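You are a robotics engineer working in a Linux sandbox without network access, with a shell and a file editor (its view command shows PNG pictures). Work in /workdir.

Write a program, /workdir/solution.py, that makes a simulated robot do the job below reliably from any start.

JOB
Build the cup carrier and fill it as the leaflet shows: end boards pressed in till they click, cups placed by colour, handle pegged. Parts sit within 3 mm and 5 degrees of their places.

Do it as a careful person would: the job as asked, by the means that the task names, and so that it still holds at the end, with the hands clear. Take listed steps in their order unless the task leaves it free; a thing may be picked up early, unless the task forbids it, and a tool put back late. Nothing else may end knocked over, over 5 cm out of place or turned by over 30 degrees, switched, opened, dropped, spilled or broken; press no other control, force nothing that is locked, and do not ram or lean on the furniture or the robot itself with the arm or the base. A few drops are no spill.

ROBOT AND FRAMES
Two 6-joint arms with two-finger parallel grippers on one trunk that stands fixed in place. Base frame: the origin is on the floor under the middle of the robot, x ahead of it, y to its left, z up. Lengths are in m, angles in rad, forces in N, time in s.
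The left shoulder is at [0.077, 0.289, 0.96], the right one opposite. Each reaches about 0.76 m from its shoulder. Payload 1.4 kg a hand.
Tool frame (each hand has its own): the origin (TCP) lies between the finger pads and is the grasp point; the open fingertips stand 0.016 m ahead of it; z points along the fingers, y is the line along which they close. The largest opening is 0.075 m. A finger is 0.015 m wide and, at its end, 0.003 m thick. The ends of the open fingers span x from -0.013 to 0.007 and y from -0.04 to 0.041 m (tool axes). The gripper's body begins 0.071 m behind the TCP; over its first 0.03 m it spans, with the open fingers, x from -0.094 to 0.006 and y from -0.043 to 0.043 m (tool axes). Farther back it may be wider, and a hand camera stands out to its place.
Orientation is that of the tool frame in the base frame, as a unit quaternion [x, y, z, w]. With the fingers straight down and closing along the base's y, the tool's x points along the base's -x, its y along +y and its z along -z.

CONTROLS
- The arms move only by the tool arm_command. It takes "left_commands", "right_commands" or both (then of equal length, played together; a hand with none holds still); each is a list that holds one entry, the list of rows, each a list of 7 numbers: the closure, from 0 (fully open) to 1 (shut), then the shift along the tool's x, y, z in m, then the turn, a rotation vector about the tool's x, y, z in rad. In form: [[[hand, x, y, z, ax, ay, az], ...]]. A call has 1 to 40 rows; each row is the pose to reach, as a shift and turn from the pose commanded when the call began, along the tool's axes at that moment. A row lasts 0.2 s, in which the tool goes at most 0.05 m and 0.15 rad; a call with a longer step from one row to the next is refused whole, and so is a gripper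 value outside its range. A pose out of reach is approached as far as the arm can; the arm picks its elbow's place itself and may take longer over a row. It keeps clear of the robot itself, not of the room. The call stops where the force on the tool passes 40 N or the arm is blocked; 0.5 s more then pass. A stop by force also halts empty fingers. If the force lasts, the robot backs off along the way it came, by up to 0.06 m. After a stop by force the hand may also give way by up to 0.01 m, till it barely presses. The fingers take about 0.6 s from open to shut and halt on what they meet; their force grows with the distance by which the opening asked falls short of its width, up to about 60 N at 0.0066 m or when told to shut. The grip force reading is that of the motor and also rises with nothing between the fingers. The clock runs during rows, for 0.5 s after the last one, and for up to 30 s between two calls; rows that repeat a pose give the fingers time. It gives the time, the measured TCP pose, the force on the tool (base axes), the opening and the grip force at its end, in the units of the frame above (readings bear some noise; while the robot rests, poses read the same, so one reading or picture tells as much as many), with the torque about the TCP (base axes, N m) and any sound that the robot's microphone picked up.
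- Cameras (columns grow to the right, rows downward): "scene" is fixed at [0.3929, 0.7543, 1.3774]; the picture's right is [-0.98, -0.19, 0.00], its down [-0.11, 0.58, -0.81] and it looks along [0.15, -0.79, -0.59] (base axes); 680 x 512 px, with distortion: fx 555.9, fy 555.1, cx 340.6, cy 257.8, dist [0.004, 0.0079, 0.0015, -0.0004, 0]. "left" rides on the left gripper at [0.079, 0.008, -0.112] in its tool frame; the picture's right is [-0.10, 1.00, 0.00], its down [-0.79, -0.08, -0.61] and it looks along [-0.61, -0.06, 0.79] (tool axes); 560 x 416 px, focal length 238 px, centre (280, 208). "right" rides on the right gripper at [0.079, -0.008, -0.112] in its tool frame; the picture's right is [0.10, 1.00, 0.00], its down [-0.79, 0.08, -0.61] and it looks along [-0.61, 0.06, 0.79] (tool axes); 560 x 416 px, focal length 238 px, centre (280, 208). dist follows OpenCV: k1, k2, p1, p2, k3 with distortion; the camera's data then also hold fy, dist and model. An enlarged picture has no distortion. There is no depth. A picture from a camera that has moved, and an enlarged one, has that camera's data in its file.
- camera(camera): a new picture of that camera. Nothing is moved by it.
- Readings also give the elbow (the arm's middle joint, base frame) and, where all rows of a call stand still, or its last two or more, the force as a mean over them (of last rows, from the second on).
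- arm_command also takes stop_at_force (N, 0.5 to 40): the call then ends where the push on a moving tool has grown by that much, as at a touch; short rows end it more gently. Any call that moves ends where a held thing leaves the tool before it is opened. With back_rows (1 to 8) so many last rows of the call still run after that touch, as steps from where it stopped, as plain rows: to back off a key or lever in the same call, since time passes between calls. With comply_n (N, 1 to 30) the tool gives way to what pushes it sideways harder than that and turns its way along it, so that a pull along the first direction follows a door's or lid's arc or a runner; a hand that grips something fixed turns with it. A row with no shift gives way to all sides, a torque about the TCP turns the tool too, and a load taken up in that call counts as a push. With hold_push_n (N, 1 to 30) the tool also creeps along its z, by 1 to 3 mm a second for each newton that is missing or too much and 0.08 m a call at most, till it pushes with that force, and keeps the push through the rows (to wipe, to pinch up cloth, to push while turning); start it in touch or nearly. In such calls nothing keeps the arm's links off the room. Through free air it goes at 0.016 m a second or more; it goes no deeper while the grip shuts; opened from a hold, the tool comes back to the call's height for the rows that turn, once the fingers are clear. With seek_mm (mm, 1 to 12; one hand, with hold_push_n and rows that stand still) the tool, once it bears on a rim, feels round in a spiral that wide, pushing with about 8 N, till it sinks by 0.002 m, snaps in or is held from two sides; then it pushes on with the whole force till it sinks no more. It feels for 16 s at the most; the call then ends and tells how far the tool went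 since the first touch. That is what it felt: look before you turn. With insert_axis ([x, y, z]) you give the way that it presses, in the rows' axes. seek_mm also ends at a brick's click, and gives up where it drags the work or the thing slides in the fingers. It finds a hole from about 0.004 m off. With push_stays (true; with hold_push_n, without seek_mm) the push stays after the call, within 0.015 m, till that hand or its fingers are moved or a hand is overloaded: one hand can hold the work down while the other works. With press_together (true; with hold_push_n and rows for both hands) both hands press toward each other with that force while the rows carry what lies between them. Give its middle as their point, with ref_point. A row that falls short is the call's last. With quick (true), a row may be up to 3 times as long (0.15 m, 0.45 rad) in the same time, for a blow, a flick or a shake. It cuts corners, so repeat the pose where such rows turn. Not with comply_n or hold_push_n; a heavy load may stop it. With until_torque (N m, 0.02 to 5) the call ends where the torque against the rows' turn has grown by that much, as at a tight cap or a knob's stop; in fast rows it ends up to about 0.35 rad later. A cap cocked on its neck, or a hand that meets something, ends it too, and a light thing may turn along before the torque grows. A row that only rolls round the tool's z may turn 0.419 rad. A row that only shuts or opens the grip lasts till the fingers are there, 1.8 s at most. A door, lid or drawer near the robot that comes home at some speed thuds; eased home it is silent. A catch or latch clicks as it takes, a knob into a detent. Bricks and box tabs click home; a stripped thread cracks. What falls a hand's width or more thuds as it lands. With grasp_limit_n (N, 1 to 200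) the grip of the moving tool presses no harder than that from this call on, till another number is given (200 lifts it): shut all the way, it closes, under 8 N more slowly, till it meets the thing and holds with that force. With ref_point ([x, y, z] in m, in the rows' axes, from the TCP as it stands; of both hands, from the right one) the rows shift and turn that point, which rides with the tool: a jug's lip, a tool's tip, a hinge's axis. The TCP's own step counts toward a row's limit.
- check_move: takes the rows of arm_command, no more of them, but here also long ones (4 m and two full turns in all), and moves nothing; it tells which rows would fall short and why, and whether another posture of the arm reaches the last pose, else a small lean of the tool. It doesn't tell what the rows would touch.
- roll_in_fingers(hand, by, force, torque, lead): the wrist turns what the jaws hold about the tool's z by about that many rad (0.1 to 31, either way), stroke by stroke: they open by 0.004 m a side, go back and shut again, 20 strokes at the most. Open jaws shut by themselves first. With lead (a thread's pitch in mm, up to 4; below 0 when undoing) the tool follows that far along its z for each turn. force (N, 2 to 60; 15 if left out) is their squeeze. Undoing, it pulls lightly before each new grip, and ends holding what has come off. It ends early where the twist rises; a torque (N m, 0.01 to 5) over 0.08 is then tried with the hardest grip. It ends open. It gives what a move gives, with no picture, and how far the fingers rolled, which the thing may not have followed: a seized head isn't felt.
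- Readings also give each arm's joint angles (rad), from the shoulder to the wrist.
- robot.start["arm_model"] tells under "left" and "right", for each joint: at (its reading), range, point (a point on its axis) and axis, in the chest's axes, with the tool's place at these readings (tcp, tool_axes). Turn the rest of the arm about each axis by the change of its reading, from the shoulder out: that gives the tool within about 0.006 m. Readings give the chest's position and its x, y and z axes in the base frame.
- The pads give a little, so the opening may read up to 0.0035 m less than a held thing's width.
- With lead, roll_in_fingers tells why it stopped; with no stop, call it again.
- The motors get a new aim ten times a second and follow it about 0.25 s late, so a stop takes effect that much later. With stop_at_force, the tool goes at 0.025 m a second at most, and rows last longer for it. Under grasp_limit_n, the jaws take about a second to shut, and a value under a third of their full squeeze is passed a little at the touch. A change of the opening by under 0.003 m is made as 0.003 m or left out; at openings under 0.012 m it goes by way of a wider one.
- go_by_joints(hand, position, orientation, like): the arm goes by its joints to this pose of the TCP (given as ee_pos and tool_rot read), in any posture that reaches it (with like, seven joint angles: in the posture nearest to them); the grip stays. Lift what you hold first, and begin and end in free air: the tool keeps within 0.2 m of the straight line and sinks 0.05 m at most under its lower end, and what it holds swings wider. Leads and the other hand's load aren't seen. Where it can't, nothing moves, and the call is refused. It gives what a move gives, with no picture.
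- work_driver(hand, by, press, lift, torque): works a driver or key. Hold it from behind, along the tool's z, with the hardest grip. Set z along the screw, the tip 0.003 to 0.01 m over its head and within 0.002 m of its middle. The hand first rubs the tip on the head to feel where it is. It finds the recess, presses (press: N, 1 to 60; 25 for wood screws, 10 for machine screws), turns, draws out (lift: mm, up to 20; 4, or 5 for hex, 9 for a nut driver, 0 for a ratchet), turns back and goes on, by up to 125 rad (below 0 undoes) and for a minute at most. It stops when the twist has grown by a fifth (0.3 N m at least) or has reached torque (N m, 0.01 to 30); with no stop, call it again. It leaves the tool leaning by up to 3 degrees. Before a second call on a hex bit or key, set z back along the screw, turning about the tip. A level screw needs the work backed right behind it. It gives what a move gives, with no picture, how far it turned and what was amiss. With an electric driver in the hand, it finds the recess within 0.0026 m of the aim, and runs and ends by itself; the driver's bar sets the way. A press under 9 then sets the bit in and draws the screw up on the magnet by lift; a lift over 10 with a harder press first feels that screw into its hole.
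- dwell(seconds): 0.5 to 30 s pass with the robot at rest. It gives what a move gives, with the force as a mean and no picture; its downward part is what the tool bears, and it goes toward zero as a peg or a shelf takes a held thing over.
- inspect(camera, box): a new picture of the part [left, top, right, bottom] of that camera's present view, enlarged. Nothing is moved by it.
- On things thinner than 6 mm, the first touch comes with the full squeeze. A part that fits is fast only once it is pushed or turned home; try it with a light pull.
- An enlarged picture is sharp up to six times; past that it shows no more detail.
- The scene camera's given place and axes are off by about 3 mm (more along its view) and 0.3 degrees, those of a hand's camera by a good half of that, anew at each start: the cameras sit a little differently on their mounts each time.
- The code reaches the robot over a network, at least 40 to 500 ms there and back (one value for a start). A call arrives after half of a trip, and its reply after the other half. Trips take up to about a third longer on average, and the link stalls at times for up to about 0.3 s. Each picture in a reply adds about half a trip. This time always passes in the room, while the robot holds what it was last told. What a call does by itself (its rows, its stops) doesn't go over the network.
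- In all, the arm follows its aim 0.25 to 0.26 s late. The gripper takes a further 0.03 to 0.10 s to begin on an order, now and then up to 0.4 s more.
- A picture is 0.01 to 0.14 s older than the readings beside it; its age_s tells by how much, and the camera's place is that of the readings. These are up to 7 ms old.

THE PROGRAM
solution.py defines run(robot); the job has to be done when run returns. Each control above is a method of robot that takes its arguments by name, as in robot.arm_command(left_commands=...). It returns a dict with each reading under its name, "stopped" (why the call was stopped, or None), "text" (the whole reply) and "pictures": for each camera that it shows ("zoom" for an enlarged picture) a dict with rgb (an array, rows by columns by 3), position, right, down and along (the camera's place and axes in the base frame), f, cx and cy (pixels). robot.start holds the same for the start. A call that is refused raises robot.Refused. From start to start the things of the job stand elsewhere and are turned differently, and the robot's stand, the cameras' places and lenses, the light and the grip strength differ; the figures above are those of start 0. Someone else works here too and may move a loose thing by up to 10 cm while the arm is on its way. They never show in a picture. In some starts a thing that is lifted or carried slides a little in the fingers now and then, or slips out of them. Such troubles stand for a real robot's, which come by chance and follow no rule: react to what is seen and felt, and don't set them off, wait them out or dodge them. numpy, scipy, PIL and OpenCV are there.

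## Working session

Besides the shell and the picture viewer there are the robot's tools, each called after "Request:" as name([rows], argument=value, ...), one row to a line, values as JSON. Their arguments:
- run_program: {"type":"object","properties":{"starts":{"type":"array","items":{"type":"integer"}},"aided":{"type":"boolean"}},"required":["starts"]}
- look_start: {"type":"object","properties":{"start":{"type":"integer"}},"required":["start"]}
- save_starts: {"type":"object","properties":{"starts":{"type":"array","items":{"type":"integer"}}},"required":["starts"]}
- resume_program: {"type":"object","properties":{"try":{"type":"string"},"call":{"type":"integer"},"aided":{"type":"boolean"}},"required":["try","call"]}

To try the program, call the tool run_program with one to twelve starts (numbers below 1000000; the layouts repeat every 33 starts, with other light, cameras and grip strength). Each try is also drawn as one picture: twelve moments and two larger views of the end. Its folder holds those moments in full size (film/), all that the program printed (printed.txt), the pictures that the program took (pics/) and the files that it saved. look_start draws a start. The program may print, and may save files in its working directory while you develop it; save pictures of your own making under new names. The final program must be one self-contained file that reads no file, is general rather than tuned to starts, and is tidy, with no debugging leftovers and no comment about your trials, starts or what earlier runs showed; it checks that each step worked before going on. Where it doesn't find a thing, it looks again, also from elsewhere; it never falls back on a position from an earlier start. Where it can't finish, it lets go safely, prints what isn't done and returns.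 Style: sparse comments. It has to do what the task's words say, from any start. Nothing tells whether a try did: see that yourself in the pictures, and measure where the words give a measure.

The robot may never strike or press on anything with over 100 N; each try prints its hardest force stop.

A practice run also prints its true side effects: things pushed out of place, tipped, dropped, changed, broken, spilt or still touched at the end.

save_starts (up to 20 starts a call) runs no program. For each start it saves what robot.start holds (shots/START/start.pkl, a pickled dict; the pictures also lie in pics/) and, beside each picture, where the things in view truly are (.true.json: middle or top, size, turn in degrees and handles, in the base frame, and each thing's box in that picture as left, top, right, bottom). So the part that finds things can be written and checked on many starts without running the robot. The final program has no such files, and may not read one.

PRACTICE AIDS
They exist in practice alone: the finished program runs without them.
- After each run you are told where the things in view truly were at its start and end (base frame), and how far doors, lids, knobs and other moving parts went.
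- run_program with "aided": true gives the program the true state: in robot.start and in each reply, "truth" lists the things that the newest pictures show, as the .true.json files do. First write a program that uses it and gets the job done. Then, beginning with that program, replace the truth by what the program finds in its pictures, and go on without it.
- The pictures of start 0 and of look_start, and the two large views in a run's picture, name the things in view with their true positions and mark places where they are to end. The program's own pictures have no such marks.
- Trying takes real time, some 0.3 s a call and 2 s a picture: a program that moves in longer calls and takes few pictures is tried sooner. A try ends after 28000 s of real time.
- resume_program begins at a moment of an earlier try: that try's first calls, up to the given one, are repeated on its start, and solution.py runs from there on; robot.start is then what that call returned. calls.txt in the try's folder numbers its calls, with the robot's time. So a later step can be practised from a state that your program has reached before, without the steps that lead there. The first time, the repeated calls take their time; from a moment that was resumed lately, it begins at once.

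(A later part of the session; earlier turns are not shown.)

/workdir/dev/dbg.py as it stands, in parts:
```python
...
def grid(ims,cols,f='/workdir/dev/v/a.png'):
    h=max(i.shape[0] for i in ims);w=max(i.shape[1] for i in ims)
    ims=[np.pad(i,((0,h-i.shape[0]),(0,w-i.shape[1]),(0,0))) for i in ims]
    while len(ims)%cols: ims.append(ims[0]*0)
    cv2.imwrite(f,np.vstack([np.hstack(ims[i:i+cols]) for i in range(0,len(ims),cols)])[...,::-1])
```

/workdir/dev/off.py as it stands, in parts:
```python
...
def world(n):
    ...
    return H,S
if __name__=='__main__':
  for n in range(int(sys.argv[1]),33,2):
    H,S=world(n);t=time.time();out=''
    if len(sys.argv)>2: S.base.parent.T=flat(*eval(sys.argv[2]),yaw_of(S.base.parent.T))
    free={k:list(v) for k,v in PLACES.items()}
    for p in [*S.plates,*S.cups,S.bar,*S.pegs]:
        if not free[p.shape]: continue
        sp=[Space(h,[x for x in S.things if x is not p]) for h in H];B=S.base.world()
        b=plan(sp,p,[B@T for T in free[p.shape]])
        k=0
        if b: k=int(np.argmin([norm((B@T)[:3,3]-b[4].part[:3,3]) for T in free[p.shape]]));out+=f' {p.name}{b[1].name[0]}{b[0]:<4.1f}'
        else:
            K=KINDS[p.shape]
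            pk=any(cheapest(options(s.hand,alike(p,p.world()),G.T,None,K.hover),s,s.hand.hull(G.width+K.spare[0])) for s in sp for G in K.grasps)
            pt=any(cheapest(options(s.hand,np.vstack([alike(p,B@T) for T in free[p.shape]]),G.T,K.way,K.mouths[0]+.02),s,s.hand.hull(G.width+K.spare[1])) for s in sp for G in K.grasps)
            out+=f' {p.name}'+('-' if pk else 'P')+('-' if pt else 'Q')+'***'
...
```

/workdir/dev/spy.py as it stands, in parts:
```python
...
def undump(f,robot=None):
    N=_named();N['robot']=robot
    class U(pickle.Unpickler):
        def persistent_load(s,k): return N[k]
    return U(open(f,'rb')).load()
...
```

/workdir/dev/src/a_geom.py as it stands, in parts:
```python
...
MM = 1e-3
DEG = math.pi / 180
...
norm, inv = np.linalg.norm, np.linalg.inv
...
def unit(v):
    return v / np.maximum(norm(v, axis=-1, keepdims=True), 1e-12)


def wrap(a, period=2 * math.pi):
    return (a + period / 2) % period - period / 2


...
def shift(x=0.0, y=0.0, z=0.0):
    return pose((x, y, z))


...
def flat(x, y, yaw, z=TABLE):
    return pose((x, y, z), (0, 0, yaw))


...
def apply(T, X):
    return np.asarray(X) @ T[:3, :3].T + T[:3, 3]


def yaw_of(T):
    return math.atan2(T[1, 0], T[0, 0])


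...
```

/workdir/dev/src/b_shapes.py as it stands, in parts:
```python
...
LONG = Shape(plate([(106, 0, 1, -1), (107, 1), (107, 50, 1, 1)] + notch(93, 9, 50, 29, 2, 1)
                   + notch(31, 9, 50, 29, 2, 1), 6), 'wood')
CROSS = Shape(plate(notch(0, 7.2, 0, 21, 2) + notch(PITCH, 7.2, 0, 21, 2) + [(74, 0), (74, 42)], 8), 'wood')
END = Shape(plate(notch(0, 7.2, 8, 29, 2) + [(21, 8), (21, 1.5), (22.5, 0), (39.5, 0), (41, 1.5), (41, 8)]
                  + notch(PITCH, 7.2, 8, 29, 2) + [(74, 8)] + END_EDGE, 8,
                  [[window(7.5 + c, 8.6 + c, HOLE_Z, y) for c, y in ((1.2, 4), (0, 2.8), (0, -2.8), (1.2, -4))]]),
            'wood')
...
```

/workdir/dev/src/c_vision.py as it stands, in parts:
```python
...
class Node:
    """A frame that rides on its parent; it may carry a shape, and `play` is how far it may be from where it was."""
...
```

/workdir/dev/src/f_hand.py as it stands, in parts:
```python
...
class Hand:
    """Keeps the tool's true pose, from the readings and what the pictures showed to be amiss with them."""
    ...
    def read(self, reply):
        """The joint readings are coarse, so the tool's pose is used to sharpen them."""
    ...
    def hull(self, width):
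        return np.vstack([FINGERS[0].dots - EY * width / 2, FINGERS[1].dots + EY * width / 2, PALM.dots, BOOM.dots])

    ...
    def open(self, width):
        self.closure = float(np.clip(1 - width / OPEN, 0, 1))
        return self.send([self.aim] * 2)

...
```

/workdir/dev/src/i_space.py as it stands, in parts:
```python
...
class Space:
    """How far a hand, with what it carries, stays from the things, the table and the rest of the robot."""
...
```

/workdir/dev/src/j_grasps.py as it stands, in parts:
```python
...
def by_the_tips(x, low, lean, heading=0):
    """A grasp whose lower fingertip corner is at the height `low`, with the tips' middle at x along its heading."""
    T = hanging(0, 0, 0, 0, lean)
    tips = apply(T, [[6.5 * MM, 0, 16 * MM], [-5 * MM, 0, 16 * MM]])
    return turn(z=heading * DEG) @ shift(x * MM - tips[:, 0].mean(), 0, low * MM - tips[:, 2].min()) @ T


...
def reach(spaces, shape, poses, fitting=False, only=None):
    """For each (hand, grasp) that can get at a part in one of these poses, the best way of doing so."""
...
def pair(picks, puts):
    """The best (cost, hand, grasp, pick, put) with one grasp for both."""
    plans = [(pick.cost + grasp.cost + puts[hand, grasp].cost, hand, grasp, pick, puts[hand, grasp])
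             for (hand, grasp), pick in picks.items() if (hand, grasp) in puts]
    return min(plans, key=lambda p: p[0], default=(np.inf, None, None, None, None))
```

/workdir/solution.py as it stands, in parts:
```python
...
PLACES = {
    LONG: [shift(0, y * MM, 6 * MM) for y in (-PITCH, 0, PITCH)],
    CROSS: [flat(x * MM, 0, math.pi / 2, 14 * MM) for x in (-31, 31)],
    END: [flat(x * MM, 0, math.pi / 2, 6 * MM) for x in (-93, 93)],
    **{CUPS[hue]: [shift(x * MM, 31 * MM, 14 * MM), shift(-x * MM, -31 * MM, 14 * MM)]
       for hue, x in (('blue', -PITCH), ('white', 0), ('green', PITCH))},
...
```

```bash
cd /workdir/dev; mkdir -p bak && cp -r src bak/src_0305
python - <<'E'
s=open('off.py').read()
s=s[:s.index("if __name__")]+'''if __name__=='__main__':
  for n in range(int(sys.argv[1]),33,2):
    H,S=world(n);t=time.time();out=''
    if len(sys.argv)>2: S.base.parent.T=flat(*eval(sys.argv[2]))
    free={k:list(v) for k,v in PLACES.items()}
    for p in [*S.plates,*sorted(S.cups,key=lambda c:c.shape.hue=='white'),S.bar,*S.pegs]:
        if not free[p.shape]: continue
        sp=[Space(h,[x for x in S.things if x is not p]) for h in H];B=S.base.world()
        picks=reach(sp,p.shape,[p.world()]);puts=reach(sp,p.shape,[B@T for T in free[p.shape]],True)
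        b=pair(picks,puts);k=0
        if b[1]: k=int(np.argmin([norm((B@T)[:3,3]-b[4].part[:3,3]) for T in free[p.shape]]));out+=f' {p.name}{b[1].name[0]}{b[0]:<4.1f}'
        else: out+=f' {p.name}'+('-' if picks else 'P')+('-' if puts else 'Q')+'***'
        p.T=np.eye(4);p.parent=Node('s',T=free[p.shape].pop(k),parent=S.base.parent)
    print(f'{n:2d} {B[0,3]:.2f} {B[1,3]:5.2f} {wrap(yaw_of(B)/DEG-90,180)+90:4.0f}',out,round(time.time()-t),flush=True)
'''
open('off.py','w').write(s)
E
export OMP_NUM_THREADS=1; python off.py 0 > o0 & python off.py 1 > o1; wait; cat o0 o1 | sort -n
```

```text
 0 0.55  0.00    2  Ll2.7  Ll3.6  Ll4.1  Xl6.0  X-Q*** El3.3  E-Q*** cr3.2  cr3.1  c--*** cl4.5  cr2.1  cr3.8  BPQ*** pr5.2  p--*** 10
 1 0.45 -0.01    9  Ll1.9  Ll2.0  Ll3.2  Xl4.1  X--*** El4.3  El4.4  cr2.8  cr1.7  cr4.2  cr5.4  cr1.1  cr2.5  BPQ*** pr8.4  p--*** 21
 2 0.47  0.02  179  Ll1.8  Ll2.0  Ll2.6  Xl4.2  Xl14.0 El3.5  El4.1  cr2.7  cr2.4  cr4.3  cl4.4  cr1.1  cr2.4  B-Q*** pr5.8  pr6.8  19
 3 0.52 -0.05   10  Ll2.7  Ll3.6  Ll6.2  Xl5.4  X--*** El4.6  E--*** cr2.5  cr4.1  cr4.5  c--*** cr1.8  cr2.6  BPQ*** pr5.1  pr8.3  13
 4 0.52 -0.02   80  Ll2.7  Ll4.3  L--*** Xl4.7  X--*** El4.4  E--*** cr2.5  cr3.0  c-Q*** c-Q*** cr1.8  cr3.7  BP-*** pr5.7  pr4.8  10
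 5 0.54  0.09   87  Ll2.0  Ll2.8  L-Q*** Xl4.1  X--*** El3.7  E-Q*** cl3.6  cl3.7  c-Q*** c-Q*** cr3.2  cl4.0  Br5.3  pr3.4  p--*** 10
 6 0.47  0.05  148  Ll1.8  Ll1.8  Ll1.7  Xl4.3  X--*** El2.7  El4.0  cl3.0  cr3.6  c--*** cl5.3  cl1.1  cr2.6  BPQ*** pr6.9  pr8.1  18
 7 0.47 -0.02   97  Ll2.1  Ll2.7  Ll3.4  Xl4.4  X--*** El3.5  El7.1  cr2.1  cr3.8  c--*** cr5.5  cr1.3  cr2.6  B--*** pr6.2  pr4.0  17
 8 0.47  0.02   17  Ll1.8  Ll2.0  Ll3.3  Xl4.0  X--*** El3.4  El4.5  cr2.1  cr4.1  cr4.6  cr4.6  cr1.6  cr2.6  BPQ*** pr10.3 pr2.5  18
 9 0.42  0.02  169  Ll1.9  Ll1.9  Ll2.0  Xl4.2  Xl12.5 El2.8  El3.4  cr2.3  cr4.7  cr4.3  cl4.2  cr1.3  cr2.5  B-Q*** pr7.8  pr10.6 24
10 0.47 -0.02  101  Ll1.9  Ll2.6  Ll3.3  Xl4.4  X--*** El3.6  El4.6  cr2.6  cr3.4  c--*** c--*** cr1.4  cr2.6  B--*** pr8.2  pr7.0  16
11 0.52 -0.06    0  Ll2.5  Ll3.4  Ll5.4  Xl5.8  X--*** El4.1  E--*** cr2.2  cr4.3  cr4.4  cr4.6  cr1.5  cr2.7  BPQ*** pr5.5  p--*** 12
12 0.42 -0.00   97  Ll1.9  Ll1.9  Ll2.5  Xl4.0  X--*** El3.1  El3.5  cr2.2  cr3.0  cr6.7  cr4.9  cr1.6  cl2.4  Bl9.3  pr5.8  pr11.3 23
13 0.46  0.05  145  Ll1.7  Ll1.7  Ll1.7  Xl4.3  Xl13.6 El3.2  El3.3  cl2.9  cr3.4  c--*** c--*** cr2.7  cr4.0  BPQ*** pr7.9  17
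14 0.36  0.03  135  Ll1.7  Ll1.7  Ll1.7  Xl4.2  Xl11.4 El3.0  El2.4  cr2.3  cr2.4  cr5.1  cr4.8  cr1.7  cr2.8  B-Q*** pr7.1  pr7.5  26
15 0.60 -0.06  174  Ll3.8  Ll5.2  Ll6.2  X--*** X-Q*** El4.5  E-Q*** cr4.0  c-Q*** c-Q*** c-Q*** cr2.5  cr5.1  B-Q*** pr5.3  pr7.3  8
16 0.47 -0.02   38  Ll2.2  Ll3.0  L--*** Xl4.2  X--*** El4.4  El2.3  cr2.1  cP-*** cr4.8  c--*** cr1.1  cr2.7  BPQ*** pr2.3  pr6.6  15
17 0.46 -0.01  162  Ll1.7  Ll1.8  Ll2.4  Xl4.3  X--*** El3.4  El4.0  cr2.4  cl2.9  cr4.6  cr4.8  cr1.3  cr3.7  BPQ*** pr6.1  pr7.0  18
18 0.42  0.07  109  Ll1.8  Ll1.9  Ll1.8  Xl4.0  Xl12.9 El3.1  El1.9  cr2.6  cr3.6  c--*** c--*** cr1.4  cr2.5  B--*** pr6.4  p--*** 20
19 0.49  0.01    5  Ll2.1  Ll2.7  Ll3.3  Xl4.4  X--*** El3.2  El7.5  cr2.2  cr4.4  cr4.4  cr7.4  cr1.6  cr3.7  BPQ*** pr8.3  pr8.1  14
20 0.39  0.02  140  Ll1.7  Ll1.7  Ll1.6  Xl4.3  X--*** El4.3  El4.3  cr2.1  cr2.2  c--*** cr10.0 cr1.5  cr2.7  B-Q*** pr9.1  p--*** 23
21 0.55  0.01  165  Ll2.6  Ll3.4  Ll3.3  Xl7.8  X--*** El3.1  E-Q*** cr3.0  c--*** c--*** cPQ*** cr2.3  cr4.0  BPQ*** pr6.0  pP-*** 9
22 0.44  0.03  106  Ll1.9  Ll1.9  Ll2.0  Xl4.1  X--*** El3.0  El3.5  cr2.1  cr3.2  c--*** cl7.6  cr3.7  cr2.6  BP-*** pr6.7  pr10.8 18
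23 0.48  0.04  178  Ll1.8  Ll1.9  Ll2.4  Xl4.1  Xl13.2 El3.1  El4.3  cr2.8  cr2.9  cl6.8  c--*** cr1.6  cr3.7  BPQ*** pr5.4  pP-*** 18
24 0.55  0.04  105  Ll2.1  Ll3.6  Ll4.2  Xl5.0  X--*** El3.6  E-Q*** cr6.0  cr4.0  c-Q*** c-Q*** cr2.6  cl3.6  BP-*** pr7.6  pr9.9  9
25 0.48  0.01    3  Ll1.9  Ll2.3  Ll3.3  Xl4.5  X--*** El3.6  El4.2  cr2.2  cr4.1  cr4.8  cl4.2  cr1.5  cr2.5  BPQ*** pr7.8  p--*** 17
26 0.47 -0.04  152  Ll2.4  Ll2.4  Ll2.4  Xl5.3  X--*** El3.4  E--*** cr2.6  cr5.1  cr3.1  cr9.9  cr1.9  cr2.5  BPQ*** pr7.9  p--*** 16
27 0.54  0.00   13  Ll2.8  Ll3.8  Ll6.8  Xl5.2  X--*** El3.8  E-Q*** cr2.8  cr2.5  c--*** cl4.6  cr2.1  cr3.9  B-Q*** pr2.4  p--*** 10
28 0.40  0.05    9  Ll1.8  Ll1.9  Ll1.9  Xl4.1  Xl12.2 El3.5  El0.6  cr2.5  cl2.8  cr5.3  cr4.7  cr1.2  cl2.4  B-Q*** pr7.3  pr10.8 24
29 0.54  0.05  150  Ll2.2  Ll2.2  Ll2.1  Xl6.2  X--*** El5.0  E-Q*** cl2.9  cr5.9  c--*** c--*** cr2.5  cr6.1  BP-*** pr4.8  pr7.5  10
30 0.49  0.01  167  Ll1.8  Ll2.5  Ll2.5  Xl4.4  X--*** El3.3  El4.0  cr3.0  cr2.5  c--*** c--*** cr1.7  cr2.8  BPQ*** pr5.9  p--*** 15
31 0.47  0.04   13  Ll1.9  Ll1.9  Ll2.5  Xl4.0  X--*** El4.0  El4.5  cr2.2  cr4.6  cr2.9  cr6.3  cr1.5  cl2.4  BPQ*** pr5.3  pr8.1  16
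32 0.41 -0.03  106  Ll2.1  Ll2.1  Ll2.7  Xl4.2  Xl13.2 El2.8  El4.4  cr2.3  cr3.2  cr6.6  cr4.5  cr1.5  cr2.7  BP-*** pr7.4  pr7.0  24
```

```bash
cd /workdir/dev; cat > t30.py <<'E'
from dbg import *
H=Hand.__new__(Hand)
def gap(tree,T,w): return min(tree.query(apply(shift(z=z)@T,H.hull(w*MM)))[0].min() for z in (0,.01,.02,.04))*1e3
E=cKDTree(apply(shift(y=.036),END.dots))
C=cKDTree(np.vstack([apply(inv(PLACES[CROSS][0])@T,LONG.dots) for T in PLACES[LONG]]+[apply(inv(PLACES[CROSS][0])@PLACES[CROSS][1],CROSS.dots)]))
for low in (26,31,33):
  print('low',low,[ -70,-48,-42,-36,-30,-24,-18,18,24,30,36,42,48,70])
  for lean in (-25,-15,-7,0,8,18,30,42,52):
    print(f'{lean:4d}',' '.join(f'{gap(E,by_the_tips(x,low,lean),19):3.0f}/{gap(C,by_the_tips(x,low,lean),19):<3.0f}' for x in (-70,-48,-42,-36,-30,-24,-18,18,24,30,36,42,48,70)))
E
python t30.py
```

```text
low 26 [-70, -48, -42, -36, -30, -24, -18, 18, 24, 30, 36, 42, 48, 70]
 -25   0/1     0/1     0/1     0/1     0/0     0/1     0/0     5/1     7/1     9/0    10/1    11/1    12/1    15/1  
 -15   0/1     0/5     0/4     0/2     0/1     0/1     0/0     2/5     3/3     6/1     9/1    10/1    11/0    14/1  
  -7   0/1     0/5     0/9     0/6     0/3     0/1     0/1     1/9     1/8     2/4     5/1     9/1    10/1    14/1  
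   0   0/1     0/5     0/11    0/10    0/6     0/2     0/0     1/9     0/12    1/7     2/3     5/1     8/1    12/1  
   8   0/1     0/3     0/9     0/15    0/10    0/6     0/1     0/7     1/13    1/12    1/7     0/2     4/1     6/1  
  18   1/1     0/1     0/6     0/12    0/15    1/10    1/4     0/5     0/10    0/16    0/12    0/6     0/1     9/1  
  30   1/0     1/1     0/3     0/8     0/13    0/14    0/8     0/1     0/6     0/12    0/16    0/10    1/4     1/0  
  42  16/1     4/0     0/1     0/4     1/8     0/13    0/11    0/1     0/2     0/7     0/11    0/13    0/7     1/0  
  52  16/2    11/1     9/1     8/0     4/4     2/7     1/11    0/0     0/0     0/3     0/6     0/10    0/8     0/1  
low 31 [-70, -48, -42, -36, -30, -24, -18, 18, 24, 30, 36, 42, 48, 70]
 -25   0/1     0/4     0/3     0/1     0/1     0/1     0/1     6/3     8/2    10/1    12/1    13/1    13/1    16/1  
 -15   0/0     0/6     0/9     0/6     0/3     0/1     0/1     2/10    5/7     8/4    10/1    12/1    13/1    16/1  
  -7   0/1     0/5     0/11    0/10    0/6     0/3     0/1     1/9     1/11    4/8     7/4    10/1    12/1    15/1  
   0   0/1     0/5     0/11    0/14    0/9     0/5     0/1     0/9     0/15    0/11    3/7     7/2    10/1    14/1  
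   8   1/1     0/4     0/10    0/16    0/13    0/8     0/4     0/8     0/14    0/15    1/10    3/5     6/1     8/1  
  18   0/1     0/2     0/8     0/14    0/17    0/12    0/6     0/6     0/12    0/17    0/14    0/8     0/3    12/0  
  30   1/1     0/1     0/6     0/11    0/16    0/15    0/9     0/4     0/9     0/14    0/17    1/11    1/5     1/1  
  42  17/2     5/1     2/3     1/7     0/12    1/16    0/11    0/1     0/6     0/10    0/15    0/13    0/7     1/1  
  52  17/2    12/1    11/1    10/4     6/8     2/11    1/11    0/1     0/3     0/6     0/10    0/13    0/7     0/1  
low 33 [-70, -48, -42, -36, -30, -24, -18, 18, 24, 30, 36, 42, 48, 70]
 -25   0/1     0/6     0/5     0/3     0/1     0/0     0/0     6/5     8/4    11/2    12/1    13/1    14/1    16/1  
 -15   0/1     0/5     0/11    0/8     0/5     0/2     0/1     3/9     5/9     8/6    10/3    12/1    13/1    16/1  
  -7   0/1     0/6     0/11    0/12    0/8     0/4     0/1     1/9     2/13    5/9     8/6    10/2    12/1    16/1  
   0   0/0     0/5     0/11    0/15    0/11    0/6     0/2     1/9     0/15    2/12    4/8     7/3    11/1    15/1  
   8   0/1     0/4     0/10    0/16    0/14    0/9     0/4     1/8     1/14    1/16    1/11    3/6     7/2    10/1  
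  18   1/1     0/3     0/9     0/14    0/18    0/13    0/7     0/7     0/12    1/18    1/14    0/9     0/3    13/1  
  30   3/1     1/1     0/6     1/12    0/17    1/15    1/9     0/5     0/10    0/15    0/17    1/11    1/6     1/1  
  42  17/1     6/0     3/4     1/9     1/13    0/17    1/11    0/3     0/7     0/12    0/16    0/13    0/7     0/0  
  52  17/2    13/1    12/2    10/6     6/9     3/13    2/12    0/1     0/4     0/8     0/12    0/14    0/8     0/0  
```

```bash
cd /workdir/dev; cat > t31.py <<'E'
from off import *
for n in range(33):
    H,S=world(n);T=S.bar.world();c=T[:2,3];d=T[:2,0];sh=np.array([.06,-.3]);u=unit(c-sh)
    ends=sorted(norm(c+s*.11*d-sh) for s in(-1,1))
    print(n,c.round(2),'r %.2f'%norm(c-sh),np.round(ends,2),'ang %.0f'%(math.acos(abs(u@d))/DEG),'pegs',[(round(norm(p.world()[:2,3]-sh),2),'U' if p.T[2,3]>.02 else '') for p in S.pegs],'cups max r %.2f'%max(norm(p.world()[:2,3]-sh) for p in S.cups))
E
python t31.py
```

```text
0 [ 0.65 -0.36] r 0.60 [0.58 0.63] ang 79 pegs [(np.float64(0.34), ''), (np.float64(0.48), '')] cups max r 0.56
1 [ 0.63 -0.34] r 0.57 [0.57 0.6 ] ang 80 pegs [(np.float64(0.4), ''), (np.float64(0.4), '')] cups max r 0.54
2 [ 0.71 -0.25] r 0.65 [0.54 0.76] ang 2 pegs [(np.float64(0.36), ''), (np.float64(0.49), '')] cups max r 0.58
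3 [ 0.7  -0.21] r 0.64 [0.65 0.65] ang 90 pegs [(np.float64(0.38), ''), (np.float64(0.47), '')] cups max r 0.58
4 [ 0.69 -0.35] r 0.63 [0.64 0.65] ang 86 pegs [(np.float64(0.43), ''), (np.float64(0.45), 'U')] cups max r 0.51
5 [ 0.48 -0.43] r 0.44 [0.34 0.54] ang 20 pegs [(np.float64(0.42), 'U'), (np.float64(0.54), '')] cups max r 0.55
6 [ 0.62 -0.3 ] r 0.56 [0.57 0.57] ang 90 pegs [(np.float64(0.26), ''), (np.float64(0.45), '')] cups max r 0.51
7 [ 0.71 -0.33] r 0.65 [0.54 0.76] ang 13 pegs [(np.float64(0.33), ''), (np.float64(0.4), 'U')] cups max r 0.49
8 [ 0.6  -0.29] r 0.54 [0.55 0.55] ang 89 pegs [(np.float64(0.25), ''), (np.float64(0.34), 'U')] cups max r 0.51
9 [ 0.39 -0.46] r 0.36 [0.27 0.46] ang 28 pegs [(np.float64(0.38), ''), (np.float64(0.45), '')] cups max r 0.46
10 [ 0.58 -0.29] r 0.52 [0.53 0.53] ang 89 pegs [(np.float64(0.47), ''), (np.float64(0.28), '')] cups max r 0.58
11 [ 0.64 -0.29] r 0.58 [0.58 0.61] ang 83 pegs [(np.float64(0.39), ''), (np.float64(0.51), '')] cups max r 0.50
12 [0.56 0.04] r 0.60 [0.54 0.68] ang 50 pegs [(np.float64(0.39), ''), (np.float64(0.3), '')] cups max r 0.50
13 [0.66 0.01] r 0.67 [0.63 0.73] ang 62 pegs [(np.float64(0.49), '')] cups max r 0.60
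14 [ 0.62 -0.25] r 0.57 [0.52 0.62] ang 63 pegs [(np.float64(0.25), ''), (np.float64(0.43), '')] cups max r 0.43
15 [ 0.75 -0.36] r 0.69 [0.61 0.78] ang 41 pegs [(np.float64(0.37), ''), (np.float64(0.54), '')] cups max r 0.56
16 [ 0.68 -0.26] r 0.62 [0.62 0.63] ang 87 pegs [(np.float64(0.36), 'U'), (np.float64(0.51), '')] cups max r 0.67
17 [ 0.66 -0.38] r 0.60 [0.6  0.62] ang 85 pegs [(np.float64(0.34), ''), (np.float64(0.43), '')] cups max r 0.58
18 [ 0.6 -0.1] r 0.58 [0.54 0.63] ang 67 pegs [(np.float64(0.29), ''), (np.float64(0.48), '')] cups max r 0.49
19 [0.67 0.04] r 0.70 [0.68 0.74] ang 73 pegs [(np.float64(0.34), ''), (np.float64(0.42), '')] cups max r 0.58
20 [0.6  0.05] r 0.65 [0.57 0.74] ang 40 pegs [(np.float64(0.38), ''), (np.float64(0.27), '')] cups max r 0.56
21 [ 0.74 -0.05] r 0.72 [0.71 0.75] ang 79 pegs [(np.float64(0.41), ''), (np.float64(0.57), '')] cups max r 0.68
22 [0.64 0.06] r 0.68 [0.62 0.76] ang 52 pegs [(np.float64(0.39), ''), (np.float64(0.5), '')] cups max r 0.63
23 [ 0.62 -0.06] r 0.61 [0.58 0.67] ang 65 pegs [(np.float64(0.3), ''), (np.float64(0.53), '')] cups max r 0.55
24 [ 0.69 -0.19] r 0.64 [0.64 0.67] ang 82 pegs [(np.float64(0.37), ''), (np.float64(0.54), '')] cups max r 0.59
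25 [ 0.63 -0.19] r 0.58 [0.57 0.62] ang 77 pegs [(np.float64(0.37), ''), (np.float64(0.51), '')] cups max r 0.53
26 [ 0.65 -0.34] r 0.59 [0.6  0.61] ang 88 pegs [(np.float64(0.43), ''), (np.float64(0.51), '')] cups max r 0.53
27 [ 0.74 -0.39] r 0.68 [0.6  0.78] ang 36 pegs [(np.float64(0.42), 'U'), (np.float64(0.53), '')] cups max r 0.53
28 [ 0.35 -0.1 ] r 0.35 [0.25 0.45] ang 23 pegs [(np.float64(0.32), ''), (np.float64(0.39), '')] cups max r 0.46
29 [ 0.64 -0.27] r 0.58 [0.59 0.59] ang 89 pegs [(np.float64(0.39), 'U'), (np.float64(0.42), '')] cups max r 0.53
30 [ 0.69 -0.32] r 0.63 [0.61 0.67] ang 72 pegs [(np.float64(0.47), ''), (np.float64(0.51), '')] cups max r 0.55
31 [ 0.6  -0.32] r 0.54 [0.55 0.55] ang 90 pegs [(np.float64(0.36), ''), (np.float64(0.42), '')] cups max r 0.53
32 [ 0.6  -0.13] r 0.56 [0.55 0.59] ang 78 pegs [(np.float64(0.35), ''), (np.float64(0.41), '')] cups max r 0.48
```

```bash
cd /workdir; grep -n -A75 "PLAN end board" runs/017_start14/log.txt | grep -v " look " | cut -c1-200 | head -100
```

```text
192:220 293s PLAN end board left 2.6 [  -0.    -2.5  119.9 -122.   122.    10.7] 0.022049076088931016 0.03 [ 0.6969  0.2709  2.0076  0.7086  1.5411 -0.0883]
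193-221 297s travel left 2
195-224 312s hover 0.76 [ 1.3 -0.2 -0.4  0.2 -0.4 -0.4]
196-226 316s at [-1.2 -1.2 -1.1  0.3 -0.4  0. ]
197-227 318s shut 0.0371 [-0.7 -0.3 -0.2 -0.  -0.3  0.1]
198-228 320s lifted 0.0371 [ 0.5  0.  -1.2]
199-228 320s travel left 3
200-230 332s watch (1.6816070593080923, 2249) [-0.172   0.2759 -0.1545]
201-230 332s travel right 1
203-233 335s    part [0.83, 0.79] [ 0.7 -1.6 67.4 -0.3  0.9  0.3] grip [-0.  -1.1  0.2 -0.7 -0.2 -0.1]
204-234 337s    above [-0.5 -0.8 47.8 -0.1  0.2 -0. ]
206-236 337s    part [0.82, 0.8] [-1.  -0.4 48.1 -0.1  0.2 -0.2] grip [ 0.5 -1.3 -0.2 -0.7 -0.4 -0. ]
207-237 339s    in [-0.1 -0.5 31.1 -0.3  0.2 -0.3] [0.3 0.4 0.9]
208-238 340s    above [ 0.6 -0.7 26.4 -0.1 -0.1 -0. ]
210-240 340s    part [0.84, 0.8] [ 0.2 -0.8 25.8 -0.4  0.1  0.2] grip [-0.5 -1.2  0.9 -0.8  0.1 -0.2]
211-241 343s    in [-0.5 -0.2 10.8 -0.2  0.  -0.1] [ 0.4 -0.3 -0.3]
212-242 344s    down [ 0.  -0.3  1.2 -0.3  0.2 -0.2] [0.2 0.4 2.6]
213-243 348s    reply left heard: snap
214-243 348s    pressed [-0.9 -6.6 -6.1 -1.1  0.3 -0.2] [ 0.9  1.3 30.5]
216-246 352s    part [0.82, 0.81] [-0.4 -0.6 -0.7 -0.6 -0.1 -0.1] grip [-0.6 -1.1  0.7 -0.3  1.  -0.1]
218-250 356s    part [0.84, 0.81] [-0.4 -0.4 -0.6 -0.4  0.1  0. ] grip [93.4 -0.4  5.4 -0.5 -0.2 90. ]
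219-250 356s checkpoint
220:250 356s PLAN end board left 2.5 [  -0.    -2.8  120.3 -116.4  116.4   20.5] 0.03 0.03 [ 0.7246  0.807   1.1756  0.8302  1.5309 -0.0618]
221-251 358s travel left 1
223-253 366s hover 0.79 [ 0.5  0.3 -1.2 -0.  -0.3 -1.2]
224-255 370s at [-0.7 -0.7  0.1  0.1 -0.2  0.1]
225-256 372s shut 0.0371 [-0.4  0.1  1.   0.  -0.2  0.1]
226-257 374s lifted 0.0371 [-1.4 -0.2 -2.3]
227-258 382s travel left 1
228-259 391s watch (1.7318485800439327, 1723) [ 0.0417  0.2651 -0.1098]
229-259 391s travel right 1
231-262 398s    part [0.78, 0.82] [-1.7 -6.2 63.8 -0.9  0.6  0.5] grip [-0.3 -1.3 -2.  -0.3 -0.4 -0.2]
232-263 400s    above [-1.1  0.5 47.1  0.1  0.2 -0. ]
234-265 400s    part [0.8, 0.82] [ 0.3 -0.1 47.  -0.   0.1 -0.2] grip [-0.1 -1.3 -2.3 -0.4 -0.5 -0.2]
235-266 402s    in [ 0.8  0.2 31.2  0.1  0.1 -0.2] [-0.2  0.  -0.5]
236-267 403s    above [ 0.9 -1.  25.6 -0.3  0.1 -0.2]
238-269 403s    part [0.79, 0.81] [ 0.4 -1.1 25.5 -0.5  0.1 -0. ] grip [-0.5 -1.3 -2.1 -0.3 -0.2 -0.3]
239-270 405s    in [ 0.6  0.6 12.6  0.1  0.1  0. ] [ 1.7 -0.7  0.4]
240-271 407s    down [0.4 0.2 1.1 0.2 0.2 0. ] [-1.5  1.7  0.7]
241-272 411s    reply left heard: snap
242-272 411s    pressed [ -0.2  -8.1 -11.9  -1.5   0.2  -0. ] [-1.1  0.  32.9]
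244-275 414s    part [0.78, 0.81] [-0.  -0.8 -0.3 -0.5 -0.2  0.2] grip [-0.4 -1.2 -2.6 -0.2  0.7 -0.5]
246-279 419s    part [0.82, 0.8] [-0.6 -1.1 -0.2 -0.6  0.3  0.2] grip [-91.9  -0.6   5.8  -0.7  -0.2  90.2]
247-279 419s checkpoint
248-279 419s PLAN blue cup right 2.4 [ -2.2   0.   72.    0.  180.    0. ] 0.02975233965560936 0.013186877297806824 [ 0.7717  0.6797  1.557   0.8889  1.5215 -1.5502]
249-280 430s travel right 3
251-283 441s hover 0.75 [-1.1  1.9 -2.8 -0.3 -0.6 -0.4]
252-285 444s at [ 1.2  0.8 -0.8  0.1  0.2 -0.3]
253-286 446s shut 0.048 [ 1.5  1.3  1.7  0.2  0.2 -0.2]
254-287 449s lifted 0.048 [ 1.2  1.4 -1.2]
255-288 455s travel right 3
256-290 466s watch (2.0602582291311227, 597) [-0.0714 -0.2536 -0.1211]
257-290 466s travel left 1
259-293 475s    part [0.57, 0.57] [ 0.6  1.  65.7  0.3  0.6  0.3] grip [-0.8 -0.3 -1.3  0.1  0.4  0. ]
260-294 477s    above [ 1.6  0.6 47.1  0.2 -0.   0.1]
262-296 477s    part [0.57, 0.54] [ 0.3  0.2 48.2 -0.1 -0.1 -0.1] grip [-0.5 -0.3 -1.8  0.2  0.3  0. ]
263-297 480s    in [ 0.9 -0.8 31.9  0.1 -0.1 -0. ] [ 0.7 -0.9 -0.4]
264-298 482s    down [-0.6 -2.9 17.6 -0.6  0.7  0.1] [-3.4  0.9  9.3]
265-299 484s    pressed [-0.5 -3.3 17.7 -0.8  0.8  0. ] [-2.8  0.2  8. ]
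267-302 484s    part [0.58, 0.59] [ 0.5 -4.5 18.6 -0.8  0.6  0.2] grip [-0.4 -0.4 -2.   0.4  0.2  0. ]
269-306 488s    part [0.45, 0.44] [ 1.9 -2.9 -0.1  1.3  3.2 -0. ] grip [-60.1  28.1  13.9   1.3   3.2  -0. ]
270-306 488s checkpoint
271-306 488s PLAN green cup right 2.5 [ -2.2   0.   72.    0.  180.    0. ] 0.028574375243530334 0.013561612711675405 [0.87   0.6901 1.5451 0.8953 1.537  1.6967]
272-307 496s travel right 2
274-310 508s hover 0.01 [-0.5  2.4  0.1  0.4 -0.8 -0.1]
275-312 512s at [ 0.9  0.1 -1.1 -0.2  0.1  0.1]
276-313 516s shut 0.0006 [ 1.9 -0.   1.1 -0.3  0.3 -0.1]
277-313 516s Traceback (most recent call last):
278-  File "solution.py", line 1455, in run
279-    else: _run(PX)
280-          ~~~~^^^^
281-  File "solution.py", line 1393, in run
282-    job.work()
283-    ~~~~~~~~^^
284-  File "solution.py", line 1289, in work
285-    self.next_of(parts)
286-    ~~~~~~~~~~~~^^^^^^^
287-  File "solution.py", line 1304, in next_of
288-    self.take(part, hand, grasp, pick)
289-    ~~~~~~~~~^^^^^^^^^^^^^^^^^^^^^^^^^
290-  File "solution.py", line 1329, in take
291-    raise Failed(f'the {part.name} was missed')
292-<run_path>.Failed: the green cup was missed
293-
294-313 516s end 563 90
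```

```bash
cd /workdir/dev; cat > t32.py <<'E'
from dbg import *
job,views,sights,stages=undump('/workdir/runs/017_start14/look0302.pkl')
ims=[cv2.resize((255*(v.rgb/255.)**.6).astype(np.uint8),None,fx=1.5,fy=1.5,interpolation=cv2.INTER_CUBIC) for v in views]
grid(ims,2)
E
python t32.py; ls ../runs/017_start14/film
```

```text
00_0s.png
01_22s.png
02_67s.png
03_83s.png
04_111s.png
05_141s.png
06_176s.png
07_219s.png
08_279s.png
09_331s.png
10_414s.png
11_516s.png
```

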